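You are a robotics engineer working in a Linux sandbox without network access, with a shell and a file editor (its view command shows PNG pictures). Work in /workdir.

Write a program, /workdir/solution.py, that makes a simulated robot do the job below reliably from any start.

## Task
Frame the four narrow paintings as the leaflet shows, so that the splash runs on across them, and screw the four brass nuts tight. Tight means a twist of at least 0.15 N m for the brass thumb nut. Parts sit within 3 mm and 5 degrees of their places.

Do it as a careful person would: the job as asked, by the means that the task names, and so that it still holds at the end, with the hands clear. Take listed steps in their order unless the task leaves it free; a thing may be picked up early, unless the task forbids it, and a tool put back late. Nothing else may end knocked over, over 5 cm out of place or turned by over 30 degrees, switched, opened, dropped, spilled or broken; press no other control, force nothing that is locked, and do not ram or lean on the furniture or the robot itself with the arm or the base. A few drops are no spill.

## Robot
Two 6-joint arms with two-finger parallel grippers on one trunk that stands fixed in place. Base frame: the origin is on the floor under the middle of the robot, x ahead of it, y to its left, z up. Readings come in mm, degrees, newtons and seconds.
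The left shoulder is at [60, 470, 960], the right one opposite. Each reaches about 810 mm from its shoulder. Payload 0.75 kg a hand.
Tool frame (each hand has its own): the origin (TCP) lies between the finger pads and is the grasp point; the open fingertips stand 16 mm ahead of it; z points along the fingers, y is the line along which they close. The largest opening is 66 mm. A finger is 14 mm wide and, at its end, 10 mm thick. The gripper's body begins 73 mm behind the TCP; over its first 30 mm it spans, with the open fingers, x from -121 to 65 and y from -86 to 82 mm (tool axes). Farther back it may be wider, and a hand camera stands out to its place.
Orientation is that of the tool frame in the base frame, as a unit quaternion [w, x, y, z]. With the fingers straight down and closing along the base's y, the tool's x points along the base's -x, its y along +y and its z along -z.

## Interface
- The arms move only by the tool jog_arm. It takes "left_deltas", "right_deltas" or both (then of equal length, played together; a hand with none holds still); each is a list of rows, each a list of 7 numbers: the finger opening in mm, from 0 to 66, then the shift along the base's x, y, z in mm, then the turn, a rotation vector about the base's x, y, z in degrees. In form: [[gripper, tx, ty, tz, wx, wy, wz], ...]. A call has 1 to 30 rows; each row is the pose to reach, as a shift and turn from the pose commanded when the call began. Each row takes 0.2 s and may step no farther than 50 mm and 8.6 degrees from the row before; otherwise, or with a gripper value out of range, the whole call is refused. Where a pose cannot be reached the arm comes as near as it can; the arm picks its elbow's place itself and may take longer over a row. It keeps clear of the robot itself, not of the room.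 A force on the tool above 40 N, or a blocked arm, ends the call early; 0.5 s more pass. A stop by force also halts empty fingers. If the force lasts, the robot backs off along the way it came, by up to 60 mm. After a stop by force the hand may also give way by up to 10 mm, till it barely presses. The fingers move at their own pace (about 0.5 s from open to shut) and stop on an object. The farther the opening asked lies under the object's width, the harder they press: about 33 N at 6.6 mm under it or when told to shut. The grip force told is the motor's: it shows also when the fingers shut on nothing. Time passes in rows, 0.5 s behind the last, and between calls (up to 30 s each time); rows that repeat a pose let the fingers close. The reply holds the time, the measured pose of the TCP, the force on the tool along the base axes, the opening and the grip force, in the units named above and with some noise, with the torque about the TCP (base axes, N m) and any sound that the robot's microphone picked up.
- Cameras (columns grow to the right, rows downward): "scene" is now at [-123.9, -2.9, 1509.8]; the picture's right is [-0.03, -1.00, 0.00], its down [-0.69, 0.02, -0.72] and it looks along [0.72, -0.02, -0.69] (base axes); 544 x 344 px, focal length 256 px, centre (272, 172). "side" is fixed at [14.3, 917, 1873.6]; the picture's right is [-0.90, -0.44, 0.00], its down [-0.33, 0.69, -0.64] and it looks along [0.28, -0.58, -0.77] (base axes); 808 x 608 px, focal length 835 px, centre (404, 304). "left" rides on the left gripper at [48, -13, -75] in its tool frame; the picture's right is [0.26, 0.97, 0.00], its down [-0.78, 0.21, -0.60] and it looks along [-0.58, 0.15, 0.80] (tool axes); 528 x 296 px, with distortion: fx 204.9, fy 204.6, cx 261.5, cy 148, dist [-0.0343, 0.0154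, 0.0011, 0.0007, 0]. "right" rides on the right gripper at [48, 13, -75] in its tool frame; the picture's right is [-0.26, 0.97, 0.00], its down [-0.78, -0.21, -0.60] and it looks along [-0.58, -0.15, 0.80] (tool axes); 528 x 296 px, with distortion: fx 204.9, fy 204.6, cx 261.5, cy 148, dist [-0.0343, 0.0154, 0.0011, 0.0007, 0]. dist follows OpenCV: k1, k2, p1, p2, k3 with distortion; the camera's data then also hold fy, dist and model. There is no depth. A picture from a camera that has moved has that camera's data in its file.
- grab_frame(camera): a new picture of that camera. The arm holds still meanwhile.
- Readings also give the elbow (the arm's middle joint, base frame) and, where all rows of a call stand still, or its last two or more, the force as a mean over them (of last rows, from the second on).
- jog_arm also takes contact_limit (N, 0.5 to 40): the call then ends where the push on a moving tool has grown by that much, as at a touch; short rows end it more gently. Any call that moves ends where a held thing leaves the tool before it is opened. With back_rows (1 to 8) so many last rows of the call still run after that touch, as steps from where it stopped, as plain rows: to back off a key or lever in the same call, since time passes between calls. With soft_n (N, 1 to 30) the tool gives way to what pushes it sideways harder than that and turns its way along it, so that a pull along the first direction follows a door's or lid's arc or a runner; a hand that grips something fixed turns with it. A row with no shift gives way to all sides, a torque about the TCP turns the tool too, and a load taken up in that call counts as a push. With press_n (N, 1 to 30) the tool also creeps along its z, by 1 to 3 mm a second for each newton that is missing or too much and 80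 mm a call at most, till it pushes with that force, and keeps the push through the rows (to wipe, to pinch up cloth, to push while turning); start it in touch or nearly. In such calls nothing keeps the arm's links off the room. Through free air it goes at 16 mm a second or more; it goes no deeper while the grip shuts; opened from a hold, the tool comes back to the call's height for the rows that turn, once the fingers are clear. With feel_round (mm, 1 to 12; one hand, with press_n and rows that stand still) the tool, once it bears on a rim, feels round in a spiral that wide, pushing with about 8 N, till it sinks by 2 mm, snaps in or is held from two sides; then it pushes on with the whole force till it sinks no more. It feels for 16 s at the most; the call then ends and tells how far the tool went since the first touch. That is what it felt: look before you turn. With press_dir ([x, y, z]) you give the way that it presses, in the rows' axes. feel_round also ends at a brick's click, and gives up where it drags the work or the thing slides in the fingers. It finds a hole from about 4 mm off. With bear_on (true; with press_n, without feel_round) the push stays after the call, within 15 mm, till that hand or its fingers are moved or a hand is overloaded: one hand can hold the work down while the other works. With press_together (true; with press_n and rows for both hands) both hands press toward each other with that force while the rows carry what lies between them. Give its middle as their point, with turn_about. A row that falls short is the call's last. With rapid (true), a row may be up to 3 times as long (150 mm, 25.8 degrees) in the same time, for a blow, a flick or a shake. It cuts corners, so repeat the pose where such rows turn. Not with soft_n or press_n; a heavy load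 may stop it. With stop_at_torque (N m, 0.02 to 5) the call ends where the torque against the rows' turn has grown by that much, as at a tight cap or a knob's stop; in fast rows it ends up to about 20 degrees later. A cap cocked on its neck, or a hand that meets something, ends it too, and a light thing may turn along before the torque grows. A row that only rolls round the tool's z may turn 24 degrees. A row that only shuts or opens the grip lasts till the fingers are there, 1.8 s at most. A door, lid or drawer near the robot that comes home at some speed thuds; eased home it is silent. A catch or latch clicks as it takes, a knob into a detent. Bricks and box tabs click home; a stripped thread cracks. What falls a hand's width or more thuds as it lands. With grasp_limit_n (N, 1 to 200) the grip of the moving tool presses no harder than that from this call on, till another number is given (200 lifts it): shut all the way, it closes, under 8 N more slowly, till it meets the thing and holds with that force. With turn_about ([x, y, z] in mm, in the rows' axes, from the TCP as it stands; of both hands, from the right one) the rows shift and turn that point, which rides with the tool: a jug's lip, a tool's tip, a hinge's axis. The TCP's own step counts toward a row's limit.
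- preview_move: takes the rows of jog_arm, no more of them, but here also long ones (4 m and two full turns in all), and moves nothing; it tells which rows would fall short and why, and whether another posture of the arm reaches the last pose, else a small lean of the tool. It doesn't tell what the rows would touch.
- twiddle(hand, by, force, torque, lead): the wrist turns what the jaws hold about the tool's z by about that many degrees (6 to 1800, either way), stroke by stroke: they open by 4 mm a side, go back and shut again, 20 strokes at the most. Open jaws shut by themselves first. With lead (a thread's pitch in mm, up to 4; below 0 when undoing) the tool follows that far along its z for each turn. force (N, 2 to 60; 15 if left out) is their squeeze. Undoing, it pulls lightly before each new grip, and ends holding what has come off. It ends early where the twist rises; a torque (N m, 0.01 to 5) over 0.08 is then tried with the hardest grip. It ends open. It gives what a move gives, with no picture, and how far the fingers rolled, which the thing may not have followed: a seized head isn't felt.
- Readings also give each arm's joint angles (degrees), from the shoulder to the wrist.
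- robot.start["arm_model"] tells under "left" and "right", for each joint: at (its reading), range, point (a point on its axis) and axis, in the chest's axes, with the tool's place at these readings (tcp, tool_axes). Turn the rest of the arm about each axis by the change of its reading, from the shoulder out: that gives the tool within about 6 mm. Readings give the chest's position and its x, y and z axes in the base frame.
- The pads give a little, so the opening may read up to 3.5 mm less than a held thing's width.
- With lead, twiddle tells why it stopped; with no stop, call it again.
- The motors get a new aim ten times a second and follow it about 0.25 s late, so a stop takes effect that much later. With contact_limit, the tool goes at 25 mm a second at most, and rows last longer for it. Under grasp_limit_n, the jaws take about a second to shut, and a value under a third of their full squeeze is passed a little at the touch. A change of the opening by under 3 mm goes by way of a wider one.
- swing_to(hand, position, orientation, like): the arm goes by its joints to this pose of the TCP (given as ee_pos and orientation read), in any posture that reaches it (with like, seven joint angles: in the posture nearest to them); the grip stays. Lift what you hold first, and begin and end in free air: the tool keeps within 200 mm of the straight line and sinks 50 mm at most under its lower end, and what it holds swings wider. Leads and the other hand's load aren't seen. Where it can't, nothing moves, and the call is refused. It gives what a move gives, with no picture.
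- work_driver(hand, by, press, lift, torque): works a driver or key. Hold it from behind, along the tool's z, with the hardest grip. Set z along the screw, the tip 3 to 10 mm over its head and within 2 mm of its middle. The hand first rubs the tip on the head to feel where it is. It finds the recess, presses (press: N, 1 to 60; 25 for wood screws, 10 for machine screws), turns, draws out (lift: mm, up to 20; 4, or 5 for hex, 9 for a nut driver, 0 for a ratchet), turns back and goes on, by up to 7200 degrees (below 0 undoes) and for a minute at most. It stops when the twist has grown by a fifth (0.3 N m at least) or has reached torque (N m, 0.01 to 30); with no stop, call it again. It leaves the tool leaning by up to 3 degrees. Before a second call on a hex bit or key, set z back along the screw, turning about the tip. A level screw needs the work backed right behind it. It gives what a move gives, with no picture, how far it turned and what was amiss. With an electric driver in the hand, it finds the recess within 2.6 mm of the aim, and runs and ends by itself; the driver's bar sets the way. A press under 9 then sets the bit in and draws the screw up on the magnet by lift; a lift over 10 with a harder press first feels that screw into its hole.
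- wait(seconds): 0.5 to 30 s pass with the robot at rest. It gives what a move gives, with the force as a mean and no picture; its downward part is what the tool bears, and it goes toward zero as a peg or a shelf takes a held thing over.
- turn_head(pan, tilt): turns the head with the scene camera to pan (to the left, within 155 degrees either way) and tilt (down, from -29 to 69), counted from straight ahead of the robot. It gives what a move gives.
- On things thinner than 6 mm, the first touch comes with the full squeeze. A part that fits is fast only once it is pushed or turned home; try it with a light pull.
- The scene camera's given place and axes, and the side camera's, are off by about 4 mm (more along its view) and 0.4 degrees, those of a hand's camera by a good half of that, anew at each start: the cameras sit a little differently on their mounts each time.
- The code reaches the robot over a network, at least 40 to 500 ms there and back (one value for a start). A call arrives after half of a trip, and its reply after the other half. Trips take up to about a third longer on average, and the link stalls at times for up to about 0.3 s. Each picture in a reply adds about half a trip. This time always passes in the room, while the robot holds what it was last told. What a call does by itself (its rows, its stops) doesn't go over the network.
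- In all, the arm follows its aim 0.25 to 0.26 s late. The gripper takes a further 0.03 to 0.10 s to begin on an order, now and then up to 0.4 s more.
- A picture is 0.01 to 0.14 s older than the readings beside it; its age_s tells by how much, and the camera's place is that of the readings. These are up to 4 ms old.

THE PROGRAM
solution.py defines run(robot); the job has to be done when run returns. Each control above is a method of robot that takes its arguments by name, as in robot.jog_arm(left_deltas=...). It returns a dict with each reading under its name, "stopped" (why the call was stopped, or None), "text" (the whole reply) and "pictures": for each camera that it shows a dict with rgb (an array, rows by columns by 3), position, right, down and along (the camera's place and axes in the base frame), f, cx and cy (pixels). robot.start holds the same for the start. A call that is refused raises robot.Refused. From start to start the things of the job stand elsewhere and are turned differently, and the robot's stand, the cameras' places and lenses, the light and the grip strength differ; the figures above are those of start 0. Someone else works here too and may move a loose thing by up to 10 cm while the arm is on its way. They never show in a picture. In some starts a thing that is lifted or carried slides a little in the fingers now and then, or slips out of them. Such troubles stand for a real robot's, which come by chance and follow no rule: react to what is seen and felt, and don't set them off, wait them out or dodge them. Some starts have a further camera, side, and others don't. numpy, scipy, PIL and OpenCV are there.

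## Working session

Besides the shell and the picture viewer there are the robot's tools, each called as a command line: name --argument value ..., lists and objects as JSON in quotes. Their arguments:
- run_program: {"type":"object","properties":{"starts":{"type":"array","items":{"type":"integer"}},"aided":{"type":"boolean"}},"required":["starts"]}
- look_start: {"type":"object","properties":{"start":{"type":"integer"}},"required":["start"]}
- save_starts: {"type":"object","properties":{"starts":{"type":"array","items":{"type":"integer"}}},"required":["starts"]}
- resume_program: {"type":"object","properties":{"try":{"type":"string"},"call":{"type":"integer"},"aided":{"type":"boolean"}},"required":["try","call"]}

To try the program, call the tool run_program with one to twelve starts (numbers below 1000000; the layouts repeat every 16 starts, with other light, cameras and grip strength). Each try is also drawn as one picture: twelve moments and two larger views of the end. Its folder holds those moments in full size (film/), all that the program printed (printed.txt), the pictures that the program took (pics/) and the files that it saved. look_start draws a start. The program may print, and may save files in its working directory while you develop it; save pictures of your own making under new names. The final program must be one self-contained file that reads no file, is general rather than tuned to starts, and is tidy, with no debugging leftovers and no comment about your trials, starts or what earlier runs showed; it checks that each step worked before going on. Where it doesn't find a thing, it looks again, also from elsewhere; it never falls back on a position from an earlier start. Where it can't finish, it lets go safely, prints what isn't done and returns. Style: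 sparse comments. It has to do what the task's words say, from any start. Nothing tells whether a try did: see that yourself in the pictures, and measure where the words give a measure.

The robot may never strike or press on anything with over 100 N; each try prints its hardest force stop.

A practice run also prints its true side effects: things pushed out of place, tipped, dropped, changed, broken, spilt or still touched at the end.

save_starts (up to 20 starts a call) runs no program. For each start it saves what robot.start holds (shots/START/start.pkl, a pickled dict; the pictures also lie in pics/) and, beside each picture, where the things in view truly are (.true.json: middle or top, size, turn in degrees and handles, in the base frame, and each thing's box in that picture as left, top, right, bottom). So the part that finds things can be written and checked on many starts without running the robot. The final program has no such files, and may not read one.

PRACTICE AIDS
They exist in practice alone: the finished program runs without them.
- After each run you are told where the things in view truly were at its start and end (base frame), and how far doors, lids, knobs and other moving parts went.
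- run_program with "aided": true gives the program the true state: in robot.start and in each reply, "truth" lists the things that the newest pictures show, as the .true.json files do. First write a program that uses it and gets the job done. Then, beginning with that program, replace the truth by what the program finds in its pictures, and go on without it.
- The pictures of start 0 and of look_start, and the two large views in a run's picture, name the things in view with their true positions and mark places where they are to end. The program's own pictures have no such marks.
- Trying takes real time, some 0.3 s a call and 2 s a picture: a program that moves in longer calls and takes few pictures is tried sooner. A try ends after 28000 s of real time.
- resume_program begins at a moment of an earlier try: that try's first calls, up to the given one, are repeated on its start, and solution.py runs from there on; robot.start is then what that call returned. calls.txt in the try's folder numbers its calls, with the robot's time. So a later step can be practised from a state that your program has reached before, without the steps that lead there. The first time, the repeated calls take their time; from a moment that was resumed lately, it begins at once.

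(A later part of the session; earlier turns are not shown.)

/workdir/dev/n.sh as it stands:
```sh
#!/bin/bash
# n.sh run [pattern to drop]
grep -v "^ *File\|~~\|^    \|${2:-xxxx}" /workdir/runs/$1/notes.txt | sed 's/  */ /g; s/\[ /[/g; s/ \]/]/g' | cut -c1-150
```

```bash
cd /workdir; cat dev/src/20_vision.py; cat dev/p_t.py dev/p_a.py dev/hooks.py dev/ck.sh dev/build.sh dev/w.sh dev/t_tip.py dev/t_ck.py
```

```text
# ---------------------------------------------------------------- seeing

FINGER = [
    np.array([(8.6, 0, 15.7), (-1.4, 0, 15.7), (8.6, 1, 15.7), (-1.4, 1, 15.7), (21.5, 21, -45),
              (21.5, 25.7, -45), (-22.4, 6, -45), (-22.4, 25.7, -45)]),
    np.array([(x, y, z) for x, z in ((22.2, -40), (27, -45.7), (27, -53), (22.2, -59)) for y in (21, 26.5)]
             + [(x, y, z) for x, z in ((-22.4, -45), (-27, -70)) for y in (6, 26)] + [(20, 25, -66)]),
]
FINGERTIP = Shape((np.array([(3.6 + s * x, y, z) for x, thick, z in ((5, 1, 15.7), (13.2, 15, -20))
                             for y in (0.2, thick) for s in (-1, 1)]), 'dark'),
                  (cuboid(30, 40, -30, -20, x=3.6), None))


class View:
    """A picture, the pose of its camera and what is hidden in it."""

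    def __init__(self, picture, camera=None):
        self.rgb = picture['rgb'].astype(np.float32)
        self.focal = np.array([picture['f'], picture.get('fy', picture['f'])])
        self.centre = np.array([picture['cx'], picture['cy']])
        self.lens = picture.get('dist', np.zeros(5))
        if camera is None:
            camera = pose(picture['position'])
            axes = np.transpose([picture['right'], picture['down'], picture['along']])
            camera[:3, :3] = Rotation.from_matrix(axes).as_matrix()
        self.camera = camera
        self.free = np.zeros(self.rgb.shape[:2], np.float32)
        self.free[2:-2, 2:-2] = 1
        self.smooth = cv2.GaussianBlur(self.rgb, (0, 0), 0.6)
        log = np.log(self.smooth + 4)
        self.tone = np.dstack([log[..., 0] - log[..., 1], log[..., 1] - log[..., 2], log[..., 1]])
        self.colours = {}

    @property
    def eye(self):
        return self.camera[:3, 3]

    def project(self, points):
        P = (points - self.eye) @ self.camera[:3, :3]
        depth = np.maximum(P[..., 2], 1e-3)
        x, y = np.clip(P[..., 0] / depth, -9, 9), np.clip(P[..., 1] / depth, -9, 9)
        k1, k2, p1, p2, k3 = self.lens
        r2 = np.minimum(x * x + y * y, 4)
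        gain = 1 + r2 * (k1 + r2 * (k2 + r2 * k3))
        return np.stack([x * gain + 2 * p1 * x * y + p2 * (r2 + 2 * x * x),
                         y * gain + 2 * p2 * x * y + p1 * (r2 + 2 * y * y)], -1) * self.focal + self.centre

    @staticmethod
    def read(image, pixels):
        uv = pixels.reshape(-1, 2).astype(np.float32)
        padded = np.zeros((-(-(len(uv) + 1) // 512) * 512, 2), np.float32)
        padded[:len(uv)] = uv
        values = cv2.remap(image, padded.reshape(-1, 512, 2), None, cv2.INTER_LINEAR)
        return values.reshape(-1, *image.shape[2:])[:len(uv)].reshape(pixels.shape[:-1] + image.shape[2:])

    def sees(self, points):
        return self.read(self.free, self.project(points)) > 0.99

    def cover(self, solids, margin):
        mask = np.zeros(self.free.shape, np.uint8)
        for corners in solids:
            cv2.fillConvexPoly(mask, cv2.convexHull(np.round(self.project(corners)).astype(np.int32)), 1)
        self.free[cv2.dilate(mask, cv2.getStructuringElement(cv2.MORPH_ELLIPSE, (2 * margin + 1,) * 2)) > 0] = 0

    def without(self, solids, margin):
        view = copy.copy(self)
        view.free = self.free.copy()
        view.cover(solids, margin)
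        return view

    def cover_fingers(self, tool, opening, margin):
        self.cover([apply(tool, (piece + (0, opening / 2, 0)) * (1, side, 1))
                    for piece in FINGER for side in (-1, 1)], margin)

    def mat_tint(self, ground):
        """The commonest tint at the ground points that are not dark, and how many have it."""
        tones = self.read(self.tone, self.project(ground[self.sees(ground)]))
        if len(tones) < 50:
            return 0, None
        tints = tones[tones[:, 2] > np.percentile(tones[:, 2], 85) - 0.7, :2]
        alike = np.linalg.norm(tints[::len(tints) // 200 + 1, None] - tints, axis=2) < 0.035
        most = alike[alike.sum(1).argmax()]
        return most.sum(), np.median(tints[most], 0)

    def sort_colours(self, tint, ground):
        """Rates each pixel for each material, against the mat's tint and brightness."""
        tones = self.read(self.tone, self.project(ground[self.sees(ground)])) - (*tint, 0)
        levels = np.r_[tones[np.linalg.norm(tones[:, :2], axis=1) < 0.05, 2],
                       tones[np.linalg.norm(tones[:, :2] + 0.155, axis=1) < 0.05, 2] - 0.2]
        level = np.median(levels[levels > 4.4]) if (levels > 4.4).sum() > 30 else 5
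        red, yellow, light = np.moveaxis(self.tone - (*tint, level), 2, 0).astype(np.float32)
        golden = yellow - red
        grey = ramp(red + yellow, -0.1, -0.2) * ramp(golden, 0.09, 0.05)
        dark = ramp(light, -0.35, -0.85) * ramp(red + yellow, 0.15, -0.05)
        gold = ramp(golden, 0.17, 0.3) * ramp(red, -0.2, -0.12)
        rail = ramp(red, 0.045, 0.095) * ramp(golden, 0.24, 0.15)
        self.colours = {
            'dark': dark,
            'pale': 1 - dark,
            'steel': grey * (1 - dark),
            'light': ramp(light, -0.3, 0.15),
            'brass': np.maximum(gold, cv2.morphologyEx(gold, cv2.MORPH_CLOSE, np.ones((27, 27))) * ramp(light, 0.25, 0.4)),
            'pine': ramp(golden, 0.04, 0.085) * ramp(golden, 0.3, 0.22) * ramp(red, 0.11, 0.085) * (1 - dark),
            'rail': rail,
            'bore': 1 - rail * ramp(light, -1.1, -0.6),
            'canvas': np.minimum(grey * (0.35 + 0.65 * ramp(light, 0.28, 0.48)) + ramp(golden, 0.06, 0.2)
                                 * ramp(red - 0.3 * golden, 0.02, -0.02) + ramp(light, -0.2, -0.6) * grey, 1),
        }

    def find_edges(self, pixels, normals, colour, radius):
        """Along each normal: where the colour ends, and how sure that is."""
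        steps = np.arange(-radius - 2, radius + 2.1, 0.5)
        line = pixels[:, None] + steps[:, None] * normals[:, None]
        rgb, share = self.read(self.smooth, line), self.read(self.colours[colour], line)
        slope = np.linalg.norm(rgb[:, 5:-3] - rgb[:, 3:-5], axis=2)
        slope *= self.read(self.free, line[:, 4:-4])
        fall = np.clip(share[:, :-8] - share[:, 8:], 0, 1)
        peak = (slope[:, 1:-1] >= slope[:, :-2]) & (slope[:, 1:-1] > slope[:, 2:])
        merit = peak * (np.minimum(slope, 30) ** 0.5 * (0.1 + fall) / (1 + (steps[4:-4] / radius) ** 2))[:, 1:-1]
        row, best = np.arange(len(line)), merit.argmax(1) + 1
        a, b, c = (slope[row, best + k] for k in (-1, 0, 1))
        offset = steps[best + 4] + 0.25 * np.clip((c - a) / (2 * b - a - c + 1e-6), -1, 1)
        return offset, peak[row, best - 1] * ramp(b, 2, 10) * ramp(fall[row, best], -0.15, 0.35)


@dataclass
class Fit:
    pose: np.ndarray
    information: np.ndarray
    match: float  # the share of the outline that the picture has
    ends: float  # the same for the edges that fix it lengthwise or crosswise, whichever is less
    seen: float  # the outline's length in pixels
    kind: str = None

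    @property
    def merit(self):
        return (2 * self.match + self.ends) / 3


def fit(view, members, guess, sigma, radii=(4, 2, 2), others=()):
    """Fits a rigid group of (shape, pose in the group) to the edges in the picture.

    sigma is the doubt about the guess in its own axes; others are (shape, pose) that may hide it.
    """
    T, prior = guess, np.diag(1 / np.square(sigma))
    nudges = [pose(d[:3], d[3:]) for d in 0.01 * np.eye(6)]
    for radius in radii:
        points, normals, goals, weights, lengths = trace(view, members, T, radius, others)
        if len(points) < 4:
            return Fit(guess, np.zeros((6, 6)), 0, 0, 0)
        across = lambda X: (view.project(apply(X, points)) * normals).sum(1)
        for scale in (radius, radius / 2, radius / 3, radius / 3):
            now = across(T)
            slopes = np.transpose([across(T @ nudge) - now for nudge in nudges]) / 0.01
            weighted = slopes.T * weights * lengths / 5 / (1 + ((goals - now) / scale) ** 2) ** 2
            information = weighted @ slopes / 0.7 ** 2
            step = np.linalg.solve(information + prior, weighted @ (goals - now) / 0.7 ** 2 - prior @ gap(guess, T))
            T = T @ pose(step[:3], step[3:])
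    hit = ramp(weights, 0.05, 0.3) * ramp(abs(goals - across(T)), 1.5, 0.7)
    telling = lengths[:, None] * slopes[:, :2] ** 2
    ends = ((hit @ telling + 1) / (telling.sum(0) + 1)).min()
    return Fit(T, information, np.average(hit, weights=lengths), ends, lengths.sum())


def best_fit(fits, match=0.88, ends=0.75):
    """The best of the fits; a very good one ends the search."""
    tried = []
    for found in fits:
        tried.append(found)
        if found.match > match and found.ends > ends:
            break
    return max(tried, key=lambda found: found.merit)


def trace(view, members, T, radius, others):
    """The group's visible outline points, and where the picture has an edge near each."""
    placed = [(shape, T @ place) for shape, place in members]
    eyes = [apply(inv(X), view.eye) for _, X in placed + list(others)]
    rows = [np.zeros((0, 8))]
    for n, (shape, X) in enumerate(placed):
        pieces = list(shape.outline(eyes[n]))
        edges = np.vstack([e[~shape.hides(e[:, :3], eyes[n], but=k)] for k, e in pieces])
        colours = np.concatenate([np.repeat(shape.colours[k], (~shape.hides(e[:, :3], eyes[n], but=k)).sum())
                                  for k, e in pieces])
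        points = apply(X, edges[:, :3])
        keep = view.sees(points)
        for m, (other, Y) in enumerate(placed + list(others)):
            if m != n:
                keep[keep] = ~other.hides(apply(inv(Y), points[keep]), eyes[m])
        for colour in set(colours[keep]):
            e, P = edges[keep & (colours == colour)], points[keep & (colours == colour)]
            pixels = view.project(P)
            along = (view.project(P + 0.1 * e[:, 3:6] @ X[:3, :3].T) - pixels) / 0.1
            outward = e[:, 6:9] + e[:, 9:12]
            if colour in FACES:
                outward[:, 2] = 0
            normals = unit(along[:, ::-1] * (1, -1))
            normals *= np.sign(((view.project(P + 0.1 * outward @ X[:3, :3].T) - pixels) * normals).sum(1))[:, None]
            offsets, weights = view.find_edges(pixels, normals, colour, radius)
            lengths = np.minimum(np.linalg.norm(along, axis=1) * e[:, 12], 6)
            rows.append(np.c_[apply(inv(T), P), normals, (pixels * normals).sum(1) + offsets, weights, lengths])
    rows = np.vstack(rows)
    return rows[:, :3], rows[:, 3:5], rows[:, 5], rows[:, 6], rows[:, 7]


def find_stud(view, seat):
    """The nut's seat, moved to where the picture shows the stud; None if it does not show."""
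    places = grid(span(8, 0.5), span(8, 0.5), [4.5])
    for _ in range(2):
        points = apply(seat, places[np.linalg.norm(places[:, :2], axis=1) < 8])
        steel = view.read(view.colours['steel'], view.project(points)) * view.sees(points)
        if not 15 < steel.sum() / 4 < 90:
            return None
        seat = moved(seat, np.average(points, 0, steel) - points.mean(0))
    return seat


@functools.cache
def rim(kind, inset):
    """Points round a part's ground plan, with their outward normals and the part's span in z."""
    shape = SHAPES[kind]
    if kind == 'nut':
        normals = lathe([(1, 0)], sides=12)[:, :2]
        points = normals * shape.width / 2
    else:
        half = np.array([shape.length, shape.width]) / 2
        sides = [(x, s * half[1], 0, s) for x in np.linspace(6 - half[0], half[0] - 6, 11) for s in (-1, 1)]
        across = np.linspace(6 - half[1], half[1] - 6, 9 if kind == 'board' else 3)
        table = np.array(sides + [(s * half[0], y, s, 0) for y in across for s in (-1, 1)])
        points, normals = table[:, :2], table[:, 2:]
    boxes = shape.boxes[:1] if kind == 'board' else shape.boxes
    under = [boxes[np.argmin([distance_to(b[None, :, :2], p[None])[0] for b in boxes])] for p in points]
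    return points - inset * normals, normals, np.array(under)[:, :, 2]


def rate(view, kind, places, margin):
    """How well each place (x, y, z, yaw) has the kind's colour inside and not around it, up to 1."""
    places = np.asarray(places, np.float32)
    colour = view.colours[SHAPES[kind].colours[0]]
    cos, sin = np.cos(np.radians(places[:, 3:])), np.sin(np.radians(places[:, 3:]))
    spin = lambda v: np.stack([cos * v[:, 0] - sin * v[:, 1], sin * v[:, 0] + cos * v[:, 1]], -1)
    inner, normals, heights = rim(kind, min(margin, SHAPES[kind].width / 3))
    inner, outer = (places[:, None, :2] + spin(p) for p in (inner, rim(kind, -margin)[0]))
    near = (spin(normals) * (view.eye[:2] - outer)).sum(-1) > 0
    inside = view.project(np.dstack([inner, places[:, 2:3] + heights[:, 1]]))
    outside = view.project(np.dstack([outer, places[:, 2:3] + np.where(near, heights[:, 0], heights[:, 1])]))
    weights = np.where(abs(normals[:, 0]) > 0.99, 2.5, 1) if kind != 'nut' else np.ones(len(normals))
    seen_in, seen_out = view.read(view.free, inside) * weights, view.read(view.free, outside) * weights
    filled = (view.read(colour, inside) * seen_in).sum(1) / (seen_in.sum(1) + 1)
    spilt = (view.read(colour, outside) * seen_out).sum(1) / (seen_out.sum(1) + 1)
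    return (filled - spilt) * ramp(np.minimum(seen_in.sum(1), seen_out.sum(1)) / weights.sum(), 0.1, 0.35)


def climb(rating, place, steps):
    """Improves a place step by step; steps are (mm, degrees)."""
    for shift, turn in steps:
        trials = place + grid(span(2 * shift, shift), span(2 * shift, shift), [0], span(turn, turn or 1))
        score = rating(trials)
        place = trials[score >= score.max() - 0.01].mean(0)
    return place, score.max()


def hollowness(view, face):
    """How much the middle of a nut's end differs from the ring round it; only the underside has a hole."""
    rings = [apply(face, lathe([(radius, 0)], sides=12)) for radius in (1, 2.5, 6.5)]
    rgb = np.log(view.read(view.smooth, view.project(np.array(rings))) + 10)
    return np.linalg.norm(rgb[:2] - np.median(rgb[2], 0), axis=2).mean()


# the whole job, with parts tipped over on purpose and with drops
CK = eval(open('/workdir/dev/ck.txt').read())
DROP_P, FORCE_TIPS = 0.12, True
ARMED = [False]
old_jog, old_hover = Arm.jog, Job.hover
def jog(arm, rows, aim, **k):
    if ARMED[0] and len(rows) > 4:
        ARMED[0] = False
        n = RNG.integers(2, len(rows) - 1); wide = min(66, arm.opening + 9)
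        old_jog(arm, rows[:n] + [(wide, *r[1:]) for r in rows[n:n + 1] * 2], aim, **k)
        arm.aim = arm.q - arm.play(arm.q)[0]; note('DROP at', arm.tool[:3, 3].round())
        arm.move(arm.within_reach(raised(arm.tool, 15))); arm.set_grip(0)
        raise Trouble('forced drop')
    return old_jog(arm, rows, aim, **k)
def hover(job, move, *a):
    ARMED[0] = RNG.random() < DROP_P and not QUIET[0]
    try: return old_hover(job, move, *a)
    finally: ARMED[0] = False
Arm.jog, Job.hover = jog, hover
def force_tip(job, name, times):
    parts = [p for p in job.parts if p.kind == name and p.state == 'loose']
    if not parts: return
    part = parts[RNG.integers(len(parts))]; seat = next(s for k, s, _ in STEPS if k == name)
    keep = TIPS[name]; note('TRIAL', name, times); QUIET[0] = 1
    try:
        TIPS[name] = [(tuple(-v for v in t), c) for t, c in keep]
        job.plan = lambda parts, seat, seen=(): job.planner(parts[0]).tipping()
        for k in range(times):
            job.fetch([part], seat); note('forced', desc(job.move)); job.put(job.move)
    except Trouble as t: note('TROUBLE forced', t); job.withdraw()
    finally: TIPS[name] = keep; del job.plan; QUIET[0] = 0
    part.state, part.kind = 'lost', name
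def body(robot):
    global RNG
    if CK: job = restore(robot, '/workdir/runs/%s/ck_%d.pkl' % CK[:2])
    else: job = Job(robot); job.prepare(); save(job, 0)
    RNG = np.random.default_rng(int(job.board[0, 3] * 1000))
    for n, step in list(enumerate(STEPS))[CK[1] if CK else 0:CK[2] if CK else 16]:
        if FORCE_TIPS and n in (3, 9, 10, 12, 14) and RNG.random() < 0.6: force_tip(job, step[0], 1 + (RNG.random() < 0.35))
        job.do(step); save(job, n + 1)
    job.withdraw(); job.overview()
def run(robot): dev_run(robot, body)
import os
CK = eval(open('/workdir/dev/ck.txt').read())
def body(robot):
    if CK: job = restore(robot, '/workdir/runs/%s/ck_%d.pkl' % CK[:2])
    else: job = Job(robot); job.prepare(); save(job, 0)
    for n, step in list(enumerate(STEPS))[CK[1] if CK else 0:CK[2] if CK else 16]:
        job.do(step); save(job, n + 1)
    for arm in job.arms: job.park(arm)
    job.overview()
def run(robot): dev_run(robot, body)
# ======== dev hooks (not part of the final program)
import pickle, time, traceback
np.set_printoptions(precision=2, suppress=True, linewidth=200)
LOG = []
def note(*a):
    with open('notes.txt', 'a') as f: print('[%d %.0f]' % (SPY.n, SPY.t), *a, file=f)
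class Spy:
    def __init__(s, robot): s.robot, s.start, s.Refused, s.n, s.t, s.truth, s.pic = robot, robot.start, robot.Refused, 0, 0, {}, None
    def __getattr__(s, name):
        def call(**kw):
            r = getattr(s.robot, name)(**kw); s.n += 1; s.t = r.get('time', s.t)
            if name == 'grab_frame': s.pic = r['pictures'][kw['camera']]; s.truth = r.get('truth')
            else: LOG.append((s.n, name, kw, {k: v for k, v in r.items() if k not in ('pictures', 'truth')}))
            if r.get('stopped') and 'torque grew' not in r['stopped'] or 'out of reach' in r.get('text', ''): note('STOP', name, r.get('stopped') or r['text'][:150].replace('\n', ' '))
            return r
        return call
def wrap(owner, name, after):
    old = owner[name] if isinstance(owner, dict) else getattr(owner, name)
    def new(*a, **k):
        r = old(*a, **k); after(r, *a, **k); return r
    owner.__setitem__(name, new) if isinstance(owner, dict) else setattr(owner, name, new)
VIEWS = []
def keep(view, job, arm=None, margin=4):
    view.n = SPY.n
    VIEWS.append(dict(n=SPY.n, pic={k: v for k, v in SPY.pic.items() if k != 'rgb'}, camera=view.camera.copy(), truth=SPY.truth, side=arm and arm.side,
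                      tool=arm and arm.tool, opening=arm and arm.opening, q=arm and arm.q, mat=job.bench.mat, tint=job.tints[arm.side if arm else 'scene'][1], board=job.board, tag=getattr(job, 'tag', None),
                      parts=[(p.kind, p.pose.copy(), p.state, p.panel) for p in getattr(job, 'parts', [])]))
wrap(Job, 'look', keep); wrap(Job, 'overview', keep)
FITS = []
QUIET = [0]
def keepfit(r, view, members, guess, sigma, radii=None, others=()):
    names = {id(v): k for k, v in SHAPES.items()}
    FITS.append(dict(n=SPY.n, members=[(names.get(id(s), 'tip'), p) for s, p in members], guess=guess, sigma=sigma, radii=radii, pose=r.pose, camera=view.camera.copy(),
                     others=[(names.get(id(s), 'tip'), p) for s, p in others], match=r.match, seen=r.seen))
    note('  fit', names.get(id(members[0][0]), 'tip'), 'm %.2f e %.2f n %d' % (r.match, r.ends, r.seen), 'd', gap(guess, r.pose).round(1), 'sd', (np.diag(np.linalg.inv(r.information + np.diag(1 / np.square(sigma)))) ** .5).round(1))
wrap(globals(), 'fit', keepfit)
wrap(Job, 'calibrate', lambda r, job, arm: note('cal', arm.side, arm.error))
wrap(Calibration, 'add', lambda r, c, t: note('  spread %.2f' % c.spread))
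MOVES = []
wrap(Arm, 'move', lambda r, arm, *p, **k: MOVES.append(dict(n=SPY.n, side=arm.side, goal=p[-1], got=arm.tool, want=arm.joints(p[-1]), q=arm.q)))
def true_of(part):
    T = SPY.truth; T = T['things'] if isinstance(T, dict) else T or []
    word = {'nut': 'nut', 'long rail': 'long', 'short rail': 'short', 'block': 'mounting', 'painting': 'painting'}[part.name]
    T = sorted((t for t in T if word in t['name']), key=lambda t: np.linalg.norm(np.array(t['centre']) - part.pose[:3, 3]))[:1]
    return ' '.join('%s y%d t%d' % (np.array(t['centre']).astype(int), t['yaw'], t['tilt']) for t in T)
wrap(Job, 'confirm', lambda r, job, part, *a, **k: note('  =>', r, part.kind, 'y%d' % yaw_of(part.pose), 'true', true_of(part)))
def desc(m):
    G = m.grasp; tip = apply(G, [(3.6, 0, 15.7)])[0]
    return '%s %s%s p%d o%d r%d c%.0f at %s' % (m.part.kind, m.arm.side, '' if m.final else '>(%d,%d,%d,%d)' % (*m.goal[:3, 3], yaw_of(m.goal)), round(tilt_of(G)), abs(tip[0]), m.roll, m.cost, m.part.pose[:3, 3].round())
wrap(Job, 'plan', lambda m, *a: note('plan', desc(m) if m else 'NONE'))
def truth_line(arm):
    T = SPY.grab_frame(camera=arm.side).get('truth'); T = T['things'] if isinstance(T, dict) else T or []
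    near = sorted((t for t in T if 'nut' in t['name']), key=lambda t: np.linalg.norm(np.array(t['centre']) - arm.tool[:3, 3]))[:1]
    VIEWS.append(dict(n=SPY.n, pic={k: v for k, v in SPY.pic.items() if k != 'rgb'}, camera=arm.camera_at(arm.q, arm.error), truth=SPY.truth, side=arm.side, tool=arm.tool, opening=arm.opening, q=arm.q, mat=VIEWS[-1]['mat'], tint=VIEWS[-1]['tint'], board=None, parts=[]))
    return ' '.join('%s y%d t%d' % (np.array(t['centre']).astype(int), t['yaw'], t['tilt']) for t in near + [t for t in T if 'board' in t['name']])
def rolled_note(r, arm, angle, step, **k):
    tq = arm.reply[arm.side + '_wrist_torque']; F = arm.reply[arm.side + '_contact_force']
    if 'stop_at_torque' in k: note('roll', k['stop_at_torque'], 'free' if r else 'STOPPED', 'j6 %.0f op %.1f tq %.2f F' % (arm.q[5], arm.opening, tq[2]), np.round(F), arm.tool[:3, 3].round(1), truth_line(arm) if 'stop_at_torque' in k and not r else '')
wrap(Arm, 'roll', rolled_note)
def save(job, name):
    robot, job.robot = job.robot, None
    for a in job.arms: a.robot = None
    state = dict(job.__dict__, arms=[dict(a.__dict__, reply=None) for a in job.arms], parts=[p.__dict__ for p in job.parts], bench=job.bench.origin)
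    pickle.dump(state, open('ck_%s.pkl' % name, 'wb')); note('CHECKPOINT', name, 'call', SPY.n)
    job.robot = robot
    for a in job.arms: a.robot = robot
def restore(robot, file):
    job = Job(robot); state = pickle.load(open(file, 'rb'))
    for a, d in zip(job.arms, state.pop('arms')): a.__dict__.update(d); a.robot = robot
    job.parts = [Part(**d) for d in state.pop('parts')]
    job.__dict__.update(state); job.robot = robot
    job.bench = Bench(job.bench)
    return job
def dev_run(robot, body):
    global SPY
    SPY = Spy(robot); t = time.time()
    try: body(SPY)
    except Exception: note(traceback.format_exc()); print(traceback.format_exc()[-45:].strip())
    finally:
        pickle.dump(dict(log=LOG, views=VIEWS, fits=FITS, moves=MOVES), open('log.pkl', 'wb'))
        print('calls', SPY.n, 'sim %.0f real %.0f' % (SPY.t, time.time() - t))
#!/bin/bash
# ck.sh body.py run from to : dev build that restores that checkpoint
cd /workdir; dev/build.sh $1 >/dev/null
if [ -n "$2" ]; then python - "$@" <<'P'
import sys,base64
s=open('solution.py').read(); _,_,run,a,b=sys.argv
s=s.replace("eval(open('/workdir/dev/ck.txt').read())",repr((run,int(a),int(b))))
s=s.replace("pickle.load(open(file, 'rb'))","pickle.loads(__import__('base64').b64decode(%r))"%base64.b64encode(open('runs/%s/ck_%s.pkl'%(run,a),'rb').read()))
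open('solution.py','w').write(s)
P
grep "CHECKPOINT $3 " runs/$2/notes.txt; head -3 runs/$2/calls.txt | cut -c1-100
else sed -i "s|eval(open('/workdir/dev/ck.txt').read())|None|" solution.py; fi
#!/bin/bash
# build.sh            -> final program;  build.sh X.py -> dev build with hooks and dev/X.py
cd /workdir
if [ -z "$1" ]; then cat dev/src/*.py > solution.py; else cat dev/src/*.py dev/hooks.py dev/$1 > solution.py; fi
python -m py_compile solution.py && wc -l solution.py
#!/bin/bash
# w.sh run from to [drop]
/workdir/dev/n.sh $1 " fit \|first\|seen\|CHECK\|free j6\|${4:-xxxx}" | awk -F'[ \\[]' -v a=$2 -v b=$3 '$2>=a&&$2<=b' | sed 's/^\[\([0-9]*\) [0-9]*\]/\1/; s/\.\( \|\]\)/\1/g' | cut -c1-130
exec(open('/workdir/dev/t_ck.py').read())
import time
for s in (35,59,48,40):
  for ck in (8,12):
    job=job_of('021_start%d'%s,ck)
    for p in job.parts:
        if p.state=='loose' and (p.name=='nut')==(ck==12):
            out=[]
            for form in ('fallen ','upturned '):
                p.kind=form+p.name; t0=time.time(); P=job.planner(p); m=P.tipping(); out.append((desc(m)+' t%d'%tilt_of(m.goal) if m else 'NONE %s'%[np.isfinite(P.efforts(a,p.pose,True)[0]).sum() for a in job.arms])+' %.0fs'%(time.time()-t0))
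            p.kind=p.name; print(s,p.name,p.pose[:2,3].round(),*out)
exec(open('/workdir/dev/lib.py').read())
class R: start=pickle.load(open('/workdir/shots/0/start.pkl','rb'))
def job_of(run,n):
    job=Job(R); state=pickle.load(open('/workdir/runs/%s/ck_%s.pkl'%(run,n),'rb'))
    for a,d in zip(job.arms,state.pop('arms')): a.__dict__.update(d)
    job.parts=[Part(**d) for d in state.pop('parts')]; job.__dict__.update(state); job.bench=Bench(job.bench); return job
def desc(m):
    G=m.grasp; tip=apply(G,[(3.6,0,15.7)])[0]
    return '%s%s p%d o%d r%d c%.0f'%(m.arm.side[0].upper(),'' if m.final else '>(%d,%d,%d,%d)'%(*m.goal[:3,3],yaw_of(m.goal)),round(tilt_of(G)),abs(tip[0]),m.roll,m.cost)
NOTES=[]
def note(*a): NOTES.append(' '.join(map(str,a)))
def truth_of(v):
    T=v['truth']; return T['things'] if isinstance(T,dict) else T or []
def job_at(n,v):
    job=Job(R); job.board=v['board']; job.bench=Bench(flat(*(v['mat'][0]+(140,450)),0)); job.parts=[Part(*p) for p in v['parts']]
    ck=job_of('%03d_start%d'%n,0)
    for p in job.parts:
        if p.kind=='painting' and p.panel is None:
            p.panel=int(np.argmin([abs((inv(job.board)@p.pose)[1,3]-y) for y in ROWS])) if p.state=='mounted' else min((o for o in ck.parts if o.kind=='painting'),key=lambda o:np.linalg.norm((o.pose-p.pose)[:2,3])).panel
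    return job
def offset(n):
    v=[v for v in load(n)['views'] if not v['side']][1]
    return np.r_[v['board'][:2,3]-[t for t in truth_of(v) if 'backboard' in t['name']][0]['centre'][:2],0]
```

```bash
cd /workdir; grep -n "long rail" runs/023_start67/notes.txt | grep plan | head; dev/w.sh 023_start67 330 520 | head -120
```

```text
582:[281 531] plan long rail right p10 o114 r0 c2 at [563. -54. 746.]
591:[284 540] plan long rail right p10 o114 r0 c2 at [562. -54. 746.]
753:[324 635] plan long rail right p0 o114 r0 c2 at [486. -30. 764.]
758:[326 645] plan long rail right p10 o114 r0 c2 at [488. -38. 774.]
942:[339 698] plan long rail left p20 o114 r0 c9 at [603. -34. 776.]
330 grip 19.3 [0.4 0.4 0.5]
332 TROUBLE the frame is not where it was
339 frame [534 -40 746 0] 0.62 [535 -40 746] m0.91
339 plan long rail left p20 o114 r0 c9 at [603 -34 776]
341 => False long rail y100 true [647 -39 753] y-90 t75
341 rival upturned long rail m0.50 e0.50
341 => False long rail y100 true [647 -39 753] y-90 t75
341 rival upturned long rail m0.26 e0.25
341 => False long rail y100 true [647 -39 753] y-90 t75
341 rival fallen long rail m0.98 e0.89
341 => True fallen long rail y-90 true [647 -39 753] y-90 t75
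341 => False long rail y89 true [647 -39 753] y-90 t75
341 plan NONE
341 TROUBLE no long rail can be reached
345 plan NONE
347 => True fallen long rail y-90 true [647 -39 753] y-90 t75
347 => False long rail y89 true [647 -39 753] y-90 t75
347 plan NONE
347 TROUBLE no long rail can be reached
351 plan NONE
353 => True fallen long rail y-90 true [647 -39 753] y-90 t75
353 => False long rail y89 true [647 -39 753] y-90 t75
353 plan NONE
353 TROUBLE no long rail can be reached
357 plan NONE
359 => True fallen long rail y-90 true [647 -39 753] y-90 t75
359 => False long rail y89 true [647 -39 753] y-90 t75
359 plan NONE
359 TROUBLE no long rail can be reached
363 plan NONE
365 => True fallen long rail y-90 true [647 -39 753] y-90 t75
365 => False long rail y89 true [647 -39 753] y-90 t75
365 plan NONE
365 TROUBLE no long rail can be reached
369 plan NONE
371 => True fallen long rail y-90 true [647 -39 753] y-90 t75
371 => False long rail y89 true [647 -39 753] y-90 t75
371 plan NONE
371 TROUBLE no long rail can be reached
375 Traceback (most recent call last):
```

```bash
cd /workdir; cat dev/n.sh dev/t_rel.py dev/show.py dev/lg.py; cat dev/lib.py
```

```text
#!/bin/bash
# n.sh run [pattern to drop]
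grep -v "^ *File\|~~\|^    \|${2:-xxxx}" /workdir/runs/$1/notes.txt | sed 's/  */ /g; s/\[ /[/g; s/ \]/]/g' | cut -c1-150
# t_rel.py run start a b : fingertips and the truth
exec(open('/workdir/dev/t_ck.py').read())
n=(int(sys.argv[1]),int(sys.argv[2])); a0,b0=map(int,sys.argv[3:5]); L=load(n); job=job_of('%03d_start%d'%n,0); off=offset(n); rows=[]
for c,name,kw,r in L['log']:
    if a0<=c<=b0 and name=='jog_arm':
        a=job.arms['right_deltas' in kw]; a.take(r); T=a.tool; op=a.opening
        rows.append((c,len(kw[a.side+'_deltas']),'op',op,'tips',(apply(T,[(3.6,-op/2,15.7),(3.6,op/2,15.7)])-off).round().astype(int).tolist(),'tilt %.0f'%tilt_of(T),np.round(r[a.side+'_contact_force']).astype(int),(r.get('stopped') or '')[:40]))
for v in L['views']:
    if a0<=v['n']<=b0:
        T=sorted((t for t in truth_of(v) if sys.argv[5] in t['name']),key=lambda t:np.linalg.norm(t['centre']-v['tool'][:3,3]) if v['side'] else 0)[:1]
        rows.append((v['n'],*[(np.array(t['centre']).astype(int).tolist(),t['yaw'],t['tilt']) for t in T]))
for r in sorted(rows,key=lambda r:r[0]): print(*r)
# show.py run start call,call,... [scale] [cols] [raw]: pictures with the fits drawn in
exec(open('/workdir/dev/lib.py').read())
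os.system('rm -f /workdir/pics/m.png'); n=(int(sys.argv[1]),int(sys.argv[2])); L=load(n); ims=[]
scale=float(sys.argv[4]) if len(sys.argv)>4 else 1.5; cols=int(sys.argv[5]) if len(sys.argv)>5 else 2
for c in map(int,sys.argv[3].split(',')):
    v=min(L['views'],key=lambda v:abs(v['n']-c-.1)); c=v['n']; w=view_of(n,v); items=[]
    for i,f in enumerate(f for f in L['fits'] if f['n']==c):
        items+=[(k,f['pose']@p,[(255,0,0),(0,255,0),(0,0,255),(255,0,255)][i%4]) for k,p in f['members']]
    if not v['side'] and len(sys.argv)<=6: items+=[(k,T,(0,255,255)) for k,T,*s in v['parts']]
    ims.append(draw(w,items if len(sys.argv)<=6 else [],scale))
os.system('rm -f /workdir/pics/m.png'); mont(ims,'/workdir/pics/m.png',cols)
# lg.py run start a b : raw calls
exec(open('/workdir/dev/lib.py').read())
L=load((int(sys.argv[1]),int(sys.argv[2]))); a,b=int(sys.argv[3]),int(sys.argv[4])
for n,name,kw,r in L['log']:
    if a<=n<=b:
        side='left' if 'left_deltas' in kw or kw.get('hand')=='left' else 'right'; rows=kw.get(side+'_deltas',[])
        print(n,name[:3],side[0],len(rows),np.round(rows[-1],0) if rows else '','->',np.round(r[side+'_ee_pos']),'op',r[side+'_opening'],'j',np.round(np.delete(r[side+'_joint angles'],2)),r['stopped'] or '')
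        if len(sys.argv)>5: print(np.round(rows,0)); print([l for l in r['text'].split('\n') if ':' not in l[:22] or 'reach' in l])
import glob,pickle,json,sys,os
from PIL import Image
exec(''.join(open(f).read() for f in sorted(glob.glob('/workdir/dev/src/*.py'))))
np.set_printoptions(precision=2,suppress=True,linewidth=200)
sys.path.insert(0,'/workdir/dev'); from mont import mont
KIND={'frame backboard':'board','mounting block':'block','narrow painting':'painting','long frame rail':'long rail','short frame rail':'short rail','brass thumb nut':'nut'}
def rundir(n): return '/workdir/runs/%03d_start%d'%n
def load(n): return pickle.load(open(rundir(n)+'/log.pkl','rb'))
TINTS={}
def view_of(n,v):
    pic=dict(v['pic']); pic['rgb']=np.array(Image.open(picfile(n,v['n'])).convert('RGB'))
    w=View(pic,v['camera'].copy())
    if v['side']: w.cover_fingers(v['tool'],v['opening'],4)
    w.bench=b=Bench(flat(*(v['mat'][0]+(140,450)),0)); key=(n,v['side'])
    TINTS[key]=max(TINTS.get(key,(1,(.14,.17))),w.mat_tint(b.ground(b.mat)),key=lambda t:t[0])
    w.sort_colours(v.get('tint',TINTS[key][1]),b.ground(b.area)); return w
def draw(w,items,scale=2,gamma=.8):
    a=cv2.resize((255*(w.rgb/255)**gamma).astype(np.uint8),None,fx=scale,fy=scale,interpolation=cv2.INTER_CUBIC)
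    for kind,T,col in items:
        sh=SHAPES.get(kind,FINGERTIP)
        for k,e in sh.outline(apply(inv(T),w.eye)):
            P=apply(T,e[:,:3])
            for u in w.project(P[w.sees(P)]): cv2.circle(a,tuple(int(x) for x in np.round((u+.5)*scale-.5)),0 if scale<2 else 1,col,-1)
    return Image.fromarray(a)
def things(s):
    th={}
    for f in glob.glob(f'/workdir/shots/{s%16}/pics/*.true.json'):
        for t in json.load(open(f))['things']: th[(t['name'],tuple(t['centre']))]=t
    return list(th.values())
def true_parts(s,board):
    T=things(s); b=[t for t in T if 'board' in t['name']][0]['centre']; out=[]
    for t in T:
        k=KIND[t['name']]
        out.append((k,board@flat(t['centre'][0]-b[0],t['centre'][1]-b[1],t['centre'][2]-t['size'][2]/2-746 if not t['tilt'] else t['centre'][2]-SHAPES[k].height/2-746,t['yaw']+90*(k in('painting','board'))),t['tilt']))
    return out
RUNS10=[(10,s) for s in (19,22,23,24,27,29)]
class Ax:
    C=dict(k=(0,0,0),c=(0,190,190),y=(200,170,0),r=(255,0,0),m=(255,0,255),b=(0,0,255),g=(0,160,0))
    def __init__(s,xr,yr,w=520,h=400,step=(.2,.2)):
        s.a=np.full((h,w,3),255,np.uint8); s.xr,s.yr,s.w,s.h=xr,yr,w,h
        for x in np.arange(np.ceil(xr[0]/step[0])*step[0],xr[1],step[0]): u=s.uv(x,0)[0]; cv2.line(s.a,(u,0),(u,h),(215,)*3); cv2.putText(s.a,'%g'%round(x,3),(u,h-3),0,.35,(0,0,0))
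        for y in np.arange(np.ceil(yr[0]/step[1])*step[1],yr[1],step[1]): v=s.uv(0,y)[1]; cv2.line(s.a,(0,v),(w,v),(215,)*3); cv2.putText(s.a,'%g'%round(y,3),(0,v),0,.35,(0,0,0))
    def uv(s,x,y): return int((x-s.xr[0])/(s.xr[1]-s.xr[0])*s.w),int((s.yr[1]-y)/(s.yr[1]-s.yr[0])*s.h)
    def plot(s,X,Y,c='k',r=1):
        for x,y in zip(X,Y): cv2.circle(s.a,s.uv(x,y),r,s.C[c],-1)
    def im(s): return Image.fromarray(s.a)

@functools.cache
def _pics(n):
    files=sorted((f for f in glob.glob(rundir(n)+'/pics/*.png') or glob.glob('/workdir/data/%03d_start%d/*.png'%n) if not os.path.basename(f).startswith('000')),key=lambda f:int(os.path.basename(f).split('_')[0]))
    calls=[v['n'] for v in load(n)['views']]
    return dict(zip(calls,files[-len(calls):]))
def picfile(n,call): return _pics(n)[call]
```

```bash
cd /workdir; dev/w.sh 023_start67 280 332; python dev/t_rel.py 23 67 290 322 long | cut -c1-170
```

```text
281 put [-0 0.5 -0.2 -0 0 -0.1] m1.00
281 plan long rail right p10 o114 r0 c2 at [563 -54 746]
284 => True long rail y89 true [552 -55 758] y-90 t0
284 => True long rail y89 true [602 -55 758] y-90 t0
284 plan long rail right p10 o114 r0 c2 at [562 -54 746]
286 => True long rail y89 true [552 -55 758] y-90 t0
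288 grip 19.3 [-0.4 -0.4 1.2]
292 > -0.9 1.2 37.1 1.7 46.1 m1.00
295 d
296 > -0.2 -3.5 33.6 -0.4 14.5 m0.98
298 w
299 > 0.6 -0.8 33.0 0.2 1.6 m0.99
301 w
302 > 0.6 -0.5 32.1 -0.3 1.1 m0.98
304 w
305 > 3.8 -0.2 30.9 -1.5 -0.9 m0.90
307 w
308 > 0.4 -0.3 32.2 0.3 1.0 m0.98
310 w
311 > 0.6 -0.3 32.3 0.6 1.5 m0.94
313 w
314 > 0.8 -0.9 32.5 0.5 1.3 m0.96
314 TROUBLE a long rail does not go in
315 STOP jog_arm stopped in row 9 (right hand): the force on the tool passed its limit at 46 N (the readings are from after the st
315 TROUBLE in withdraw the right arm stopped in row 9 (right hand): the force on the tool passed its limit at 46 N (the readings 
316 STOP jog_arm stopped in row 5 (right hand): the force on the tool passed its limit at 52 N (the readings are from after the st
316 TROUBLE in withdraw the right arm stopped in row 5 (right hand): the force on the tool passed its limit at 52 N (the readings 
317 STOP jog_arm stopped in row 5 (right hand): the force on the tool passed its limit at 48 N (the readings are from after the st
317 TROUBLE in withdraw the right arm stopped in row 5 (right hand): the force on the tool passed its limit at 48 N (the readings 
322 try long rail [489 -54 771]
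324 rival fallen long rail m0.80 e0.78
324 => True long rail y99 true [478 -39 789] y-80 t8
324 plan long rail right p0 o114 r0 c2 at [486 -30 764]
326 => True long rail y99 true [478 -39 789] y-80 t8
326 plan long rail right p10 o114 r0 c2 at [488 -38 774]
328 => True long rail y99 true [478 -39 789] y-80 t8
330 grip 19.3 [0.4 0.4 0.5]
332 TROUBLE the frame is not where it was
290 ([306, -57, 827], -91.0, 1)
291 4 op 19.3 tips [[316, -170, 800], [297, -170, 800]] tilt 12 [-1  0 -2] 
292 ([307, -57, 805], -90.0, 2)
293 3 op 19.3 tips [[317, -170, 801], [298, -170, 801]] tilt 12 [-1  0 -1] 
294 3 op 19.3 tips [[317, -170, 801], [298, -170, 801]] tilt 12 [-1 -2 -1] 
295 5 op 19.3 tips [[318, -168, 793], [299, -168, 793]] tilt 13 [-2  0  2] 
296 ([307, -56, 788], -89.0, 4)
297 4 op 19.3 tips [[314, -169, 798], [295, -169, 798]] tilt 19 [ 0  0 -2] 
298 30 op 19.3 tips [[316, -166, 791], [296, -166, 791]] tilt 14 [ 2  4 -1] 
299 ([306, -55, 780], -90.0, 6)
300 4 op 19.3 tips [[314, -169, 797], [295, -169, 797]] tilt 22 [-2  1 -3] 
301 30 op 19.3 tips [[316, -165, 790], [297, -165, 790]] tilt 15 [-2 -2  2] 
302 ([307, -53, 780], -90.0, 6)
303 4 op 19.3 tips [[315, -165, 795], [296, -165, 795]] tilt 23 [ 2  1 -2] 
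304 30 op 19.3 tips [[317, -161, 790], [298, -160, 789]] tilt 16 [-3 -2  5] 
305 ([308, -49, 780], -90.0, 6)
306 5 op 19.3 tips [[316, -168, 795], [297, -168, 795]] tilt 25 [ 0  1 -2] 
307 30 op 19.3 tips [[319, -163, 789], [300, -163, 789]] tilt 18 [-1 -1  4] 
308 ([309, -52, 780], -89.0, 6)
309 5 op 19.3 tips [[317, -165, 795], [298, -165, 795]] tilt 26 [ 0  1 -3] 
310 30 op 19.3 tips [[319, -161, 789], [300, -161, 789]] tilt 19 [2 2 1] 
311 ([309, -50, 780], -90.0, 6)
312 5 op 19.3 tips [[319, -163, 796], [300, -164, 796]] tilt 27 [ 0  0 -1] 
313 30 op 19.3 tips [[322, -158, 789], [303, -158, 789]] tilt 20 [-2 -1  4] 
314 ([312, -47, 780], -89.0, 6)
315 12 op 20.6 tips [[511, -159, 798], [490, -161, 799]] tilt 25 [-1 -2  4] stopped in row 9 (right hand): the force
316 8 op 20.6 tips [[513, -146, 798], [493, -148, 798]] tilt 25 [1 3 1] stopped in row 5 (right hand): the force
317 8 op 20.7 tips [[514, -143, 795], [493, -146, 796]] tilt 25 [-1  0  2] stopped in row 5 (right hand): the force
318 2 op 27.1 tips [[517, -143, 795], [490, -146, 796]] tilt 25 [-4  0 -1] 
319 4 op 25.4 tips [[522, -144, 823], [497, -147, 824]] tilt 25 [ 1  2 -1] 
320 17 op 65.7 tips [[241, -607, 955], [242, -541, 953]] tilt 2 [-1  1  0] 
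322 ([478, -39, 789], -80.0, 8)
```

```bash
cd /workdir; cat > dev/t_ins.py <<'E'
import re,glob,sys
for f in sorted(sum((glob.glob('/workdir/runs/%s_*/notes.txt'%r) for r in sys.argv[2:]),[])):
    kind=None; seq=[]
    def out():
        if seq and sys.argv[1] in kind: print(f.split('/')[3][-6:],kind[:1],' '.join(seq))
    for l in open(f):
        w=l.split()
        if len(w)<3: continue
        if w[2]=='plan' and len(w)>4: out(); seq=[]; kind=' '.join(w[3:5])
        elif w[2]=='>': seq.append('(%s,%s|%.0f %.0f)'%(w[4],w[6],float(w[5]),float(w[7])) if not seq or sys.argv[1]=='xx' else '%.0f/%.0f'%(float(w[5]),float(w[7])))
        elif w[2] in 'dw' and w[2]=='w': seq.append('w')
        elif w[2]=='TROUBLE' and seq: seq.append('!'+w[-1])
    out()
E
python dev/t_ins.py rail 021 022 023
```

```text
tart35 l (-0.7,1.9|37 45) 27/36 25/22 14/12 3/1
tart35 l (1.2,2.3|35 43) 26/35 24/35 w 22/32 21/19 11/8 2/2
tart35 s (-1.7,-1.1|23 29) 21/28 w 12/20 8/7 1/0
tart35 s (0.3,2.1|25 34) 24/24 w 17/22 12/9 11/0 w 4/1
tart37 l (0.5,2.0|39 48) 26/35 22/21 10/7 2/-1
tart37 l (0.5,0.8|35 43) 34/36 w 29/36 23/22 9/8 1/2
tart37 s (-0.2,-0.5|25 34) 17/27 16/16 7/6 -1/-1
tart37 s (1.2,-0.0|24 29) 14/25 15/15 4/5 -0/1
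tart39 l (-0.4,-0.6|38 46) 27/34 24/29 w 24/21 13/15 6/-4 1/-4
tart39 l (0.6,0.8|37 48) 31/23 w 25/35 25/36 w 23/28 17/16 6/6 -0/1
tart39 s (0.3,-0.3|24 35) 15/24 15/14 12/12 w 5/3
tart39 s (0.1,-0.8|26 33) 14/25 16/15 13/12 w 6/7
tart40 l (2.0,0.2|38 41) 26/34 24/25 15/15 2/6 1/-3
tart40 l (0.1,1.0|36 46) 25/35 25/36 w 24/29 17/16 7/4 -2/1
tart40 s (-2.1,-3.2|25 34) 16/26 14/13 2/7 w 2/5
tart40 s (0.5,0.0|24 36) 15/27 15/16 11/12 w 3/4
tart44 l (1.6,1.8|36 45) 26/35 24/25 13/14 7/-2 w 4/-6
tart44 l (1.9,2.0|36 46) 27/36 26/37 w 24/30 19/18 6/8 -1/4 w -1/4
tart44 s (-0.6,-1.0|23 36) 13/23 16/14 4/3 0/1
tart44 s (0.8,1.2|25 36) 14/23 13/13 12/12 w 5/4
tart48 l (-1.0,-2.0|38 46) 26/36 24/26 16/18 8/4 0/-0
tart48 l (-0.3,-1.1|37 47) 24/37 25/37 w 25/33 22/17 13/8 2/2
tart48 s (-0.1,0.7|25 36) 15/26 16/16 6/6 -0/-0
tart48 s (0.1,0.2|24 35) 15/25 14/15 14/15 w 6/7
tart50 l (1.1,0.3|38 44) 26/31 20/18 7/7 1/-0
tart50 l (-2.8,-15.2|39 32) 40/31 40/31 32/25 w 32/5 w 32/4 w 32/3 w 32/3 w 33/1 !one
tart50 l (3.0,3.4|37 46) 30/36 w 22/37 22/36 w 21/31 22/20 8/9 -1/4 w 1/3
tart50 s (-0.1,0.7|27 36) 16/26 16/15 6/4 2/0
tart50 s (-0.4,1.6|27 44) 15/19 9/7 -2/-0
tart59 l (-1.8,-2.5|40 48) 26/35 25/26 16/13 6/4 0/-6
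tart59 l (-0.8,-3.9|40 55) 38/54 34/41 w 28/41 28/20 16/34 w 18/7 5/15 w 5/2
tart59 s (0.9,0.7|24 35) 16/27 18/18 9/20 11/11 1/3
tart59 s (-1.4,-1.0|25 34) 14/25 15/15 3/3 -2/-1
tart51 l (0.6,1.0|37 45) 34/33 w 32/19 w 34/33 w 32/21 24/31 22/22 12/12 2/0
tart51 l (0.7,-0.5|37 45) 35/35 w 30/34 24/35 26/35 w 25/34 w 26/34 w 28/35 w 29/35 w 28/36 w 26/33 25/30 w 26/35 w 26/35 w 24/36 w 25/34 w 26/33 w 26/21 16/15 6/4 -1/-2
tart51 l (-0.9,2.1|33 43) 31/24 w 32/12 w 32/8 w 32/7 w 32/6 w 32/20 w 32/4 !in
tart53 l (1.4,4.6|39 46) 37/44 30/38 23/33 23/33 w 24/27 16/22 w 17/9 7/6 2/-0
tart53 l (-6.4,-33.1|37 47) 37/47 37/47 30/42 w 30/41 w 34/-4 w 32/1 w 30/2 18/1 4/-1 -1/-0
tart54 l (1.0,1.7|36 44) 26/32 21/23 12/9 1/0
tart54 l (-0.1,-1.4|40 49) 26/39 24/23 10/10 1/0
tart56 l (-1.3,-0.8|37 45) 26/32 22/20 11/11 1/1 !well
tart56 l (1.5,1.9|38 47) 25/28 17/15 3/4 -1/1
tart55 l (-0.7,-3.0|37 49) 24/31 21/27 w 20/17 10/9 2/-5
tart55 l (-0.8,-0.7|35 41) 25/35 22/33 w 22/33 w 20/15 9/1 1/-0 !one !reached !reached !reached !reached !reached !reached !reached !reached
tart58 l (0.2,-1.4|36 46) 26/37 26/26 14/17 8/3 3/0 w 3/1
tart60 l (1.5,-0.1|38 41) 27/34 23/22 12/12 2/3
tart60 l (1.0,1.6|36 45) 25/36 24/36 w 23/27 14/14 1/2
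tart61 l (-1.7,-3.3|38 48) 26/42 26/28 18/10 6/2 0/1 !reached
tart61 l (-1.4,-2.3|36 46) 26/33 20/25 13/6 3/2
tart63 l (-1.1,-2.1|37 47) 27/36 26/33 w 27/29 20/20 12/9 2/2
tart64 l (0.6,0.6|36 44) 25/34 22/21 11/11 1/-1
tart65 l (-0.1,2.6|36 44) 25/32 21/19 10/9 2/-0
tart66 l (-0.3,-2.8|36 49) 27/35 23/21 13/9 2/3 1/-3
tart67 l (1.2,1.7|37 46) 34/14 w 33/2 w 32/1 w 31/-1 w 32/1 w 32/2 w 32/1 !in !one !one !one
tart91 l (2.3,1.7|37 48) 26/35 24/24 13/12 1/1
tart91 l (-0.4,0.2|35 40) 30/32 29/33 w 29/30 29/34 w 29/32 w 29/30 29/33 w 29/30 29/31 w 29/32 w 29/30 29/30 w 29/31 w 29/30 w 23/25 14/17 9/5 -1/0
tart91 s (-0.2,-0.6|24 35) 14/25 14/15 11/6 w 12/1 w 12/0 w 12/0 w 5/0
tart91 s (-1.9,-3.3|24 30) 15/26 15/15 12/10 w 5/2
```

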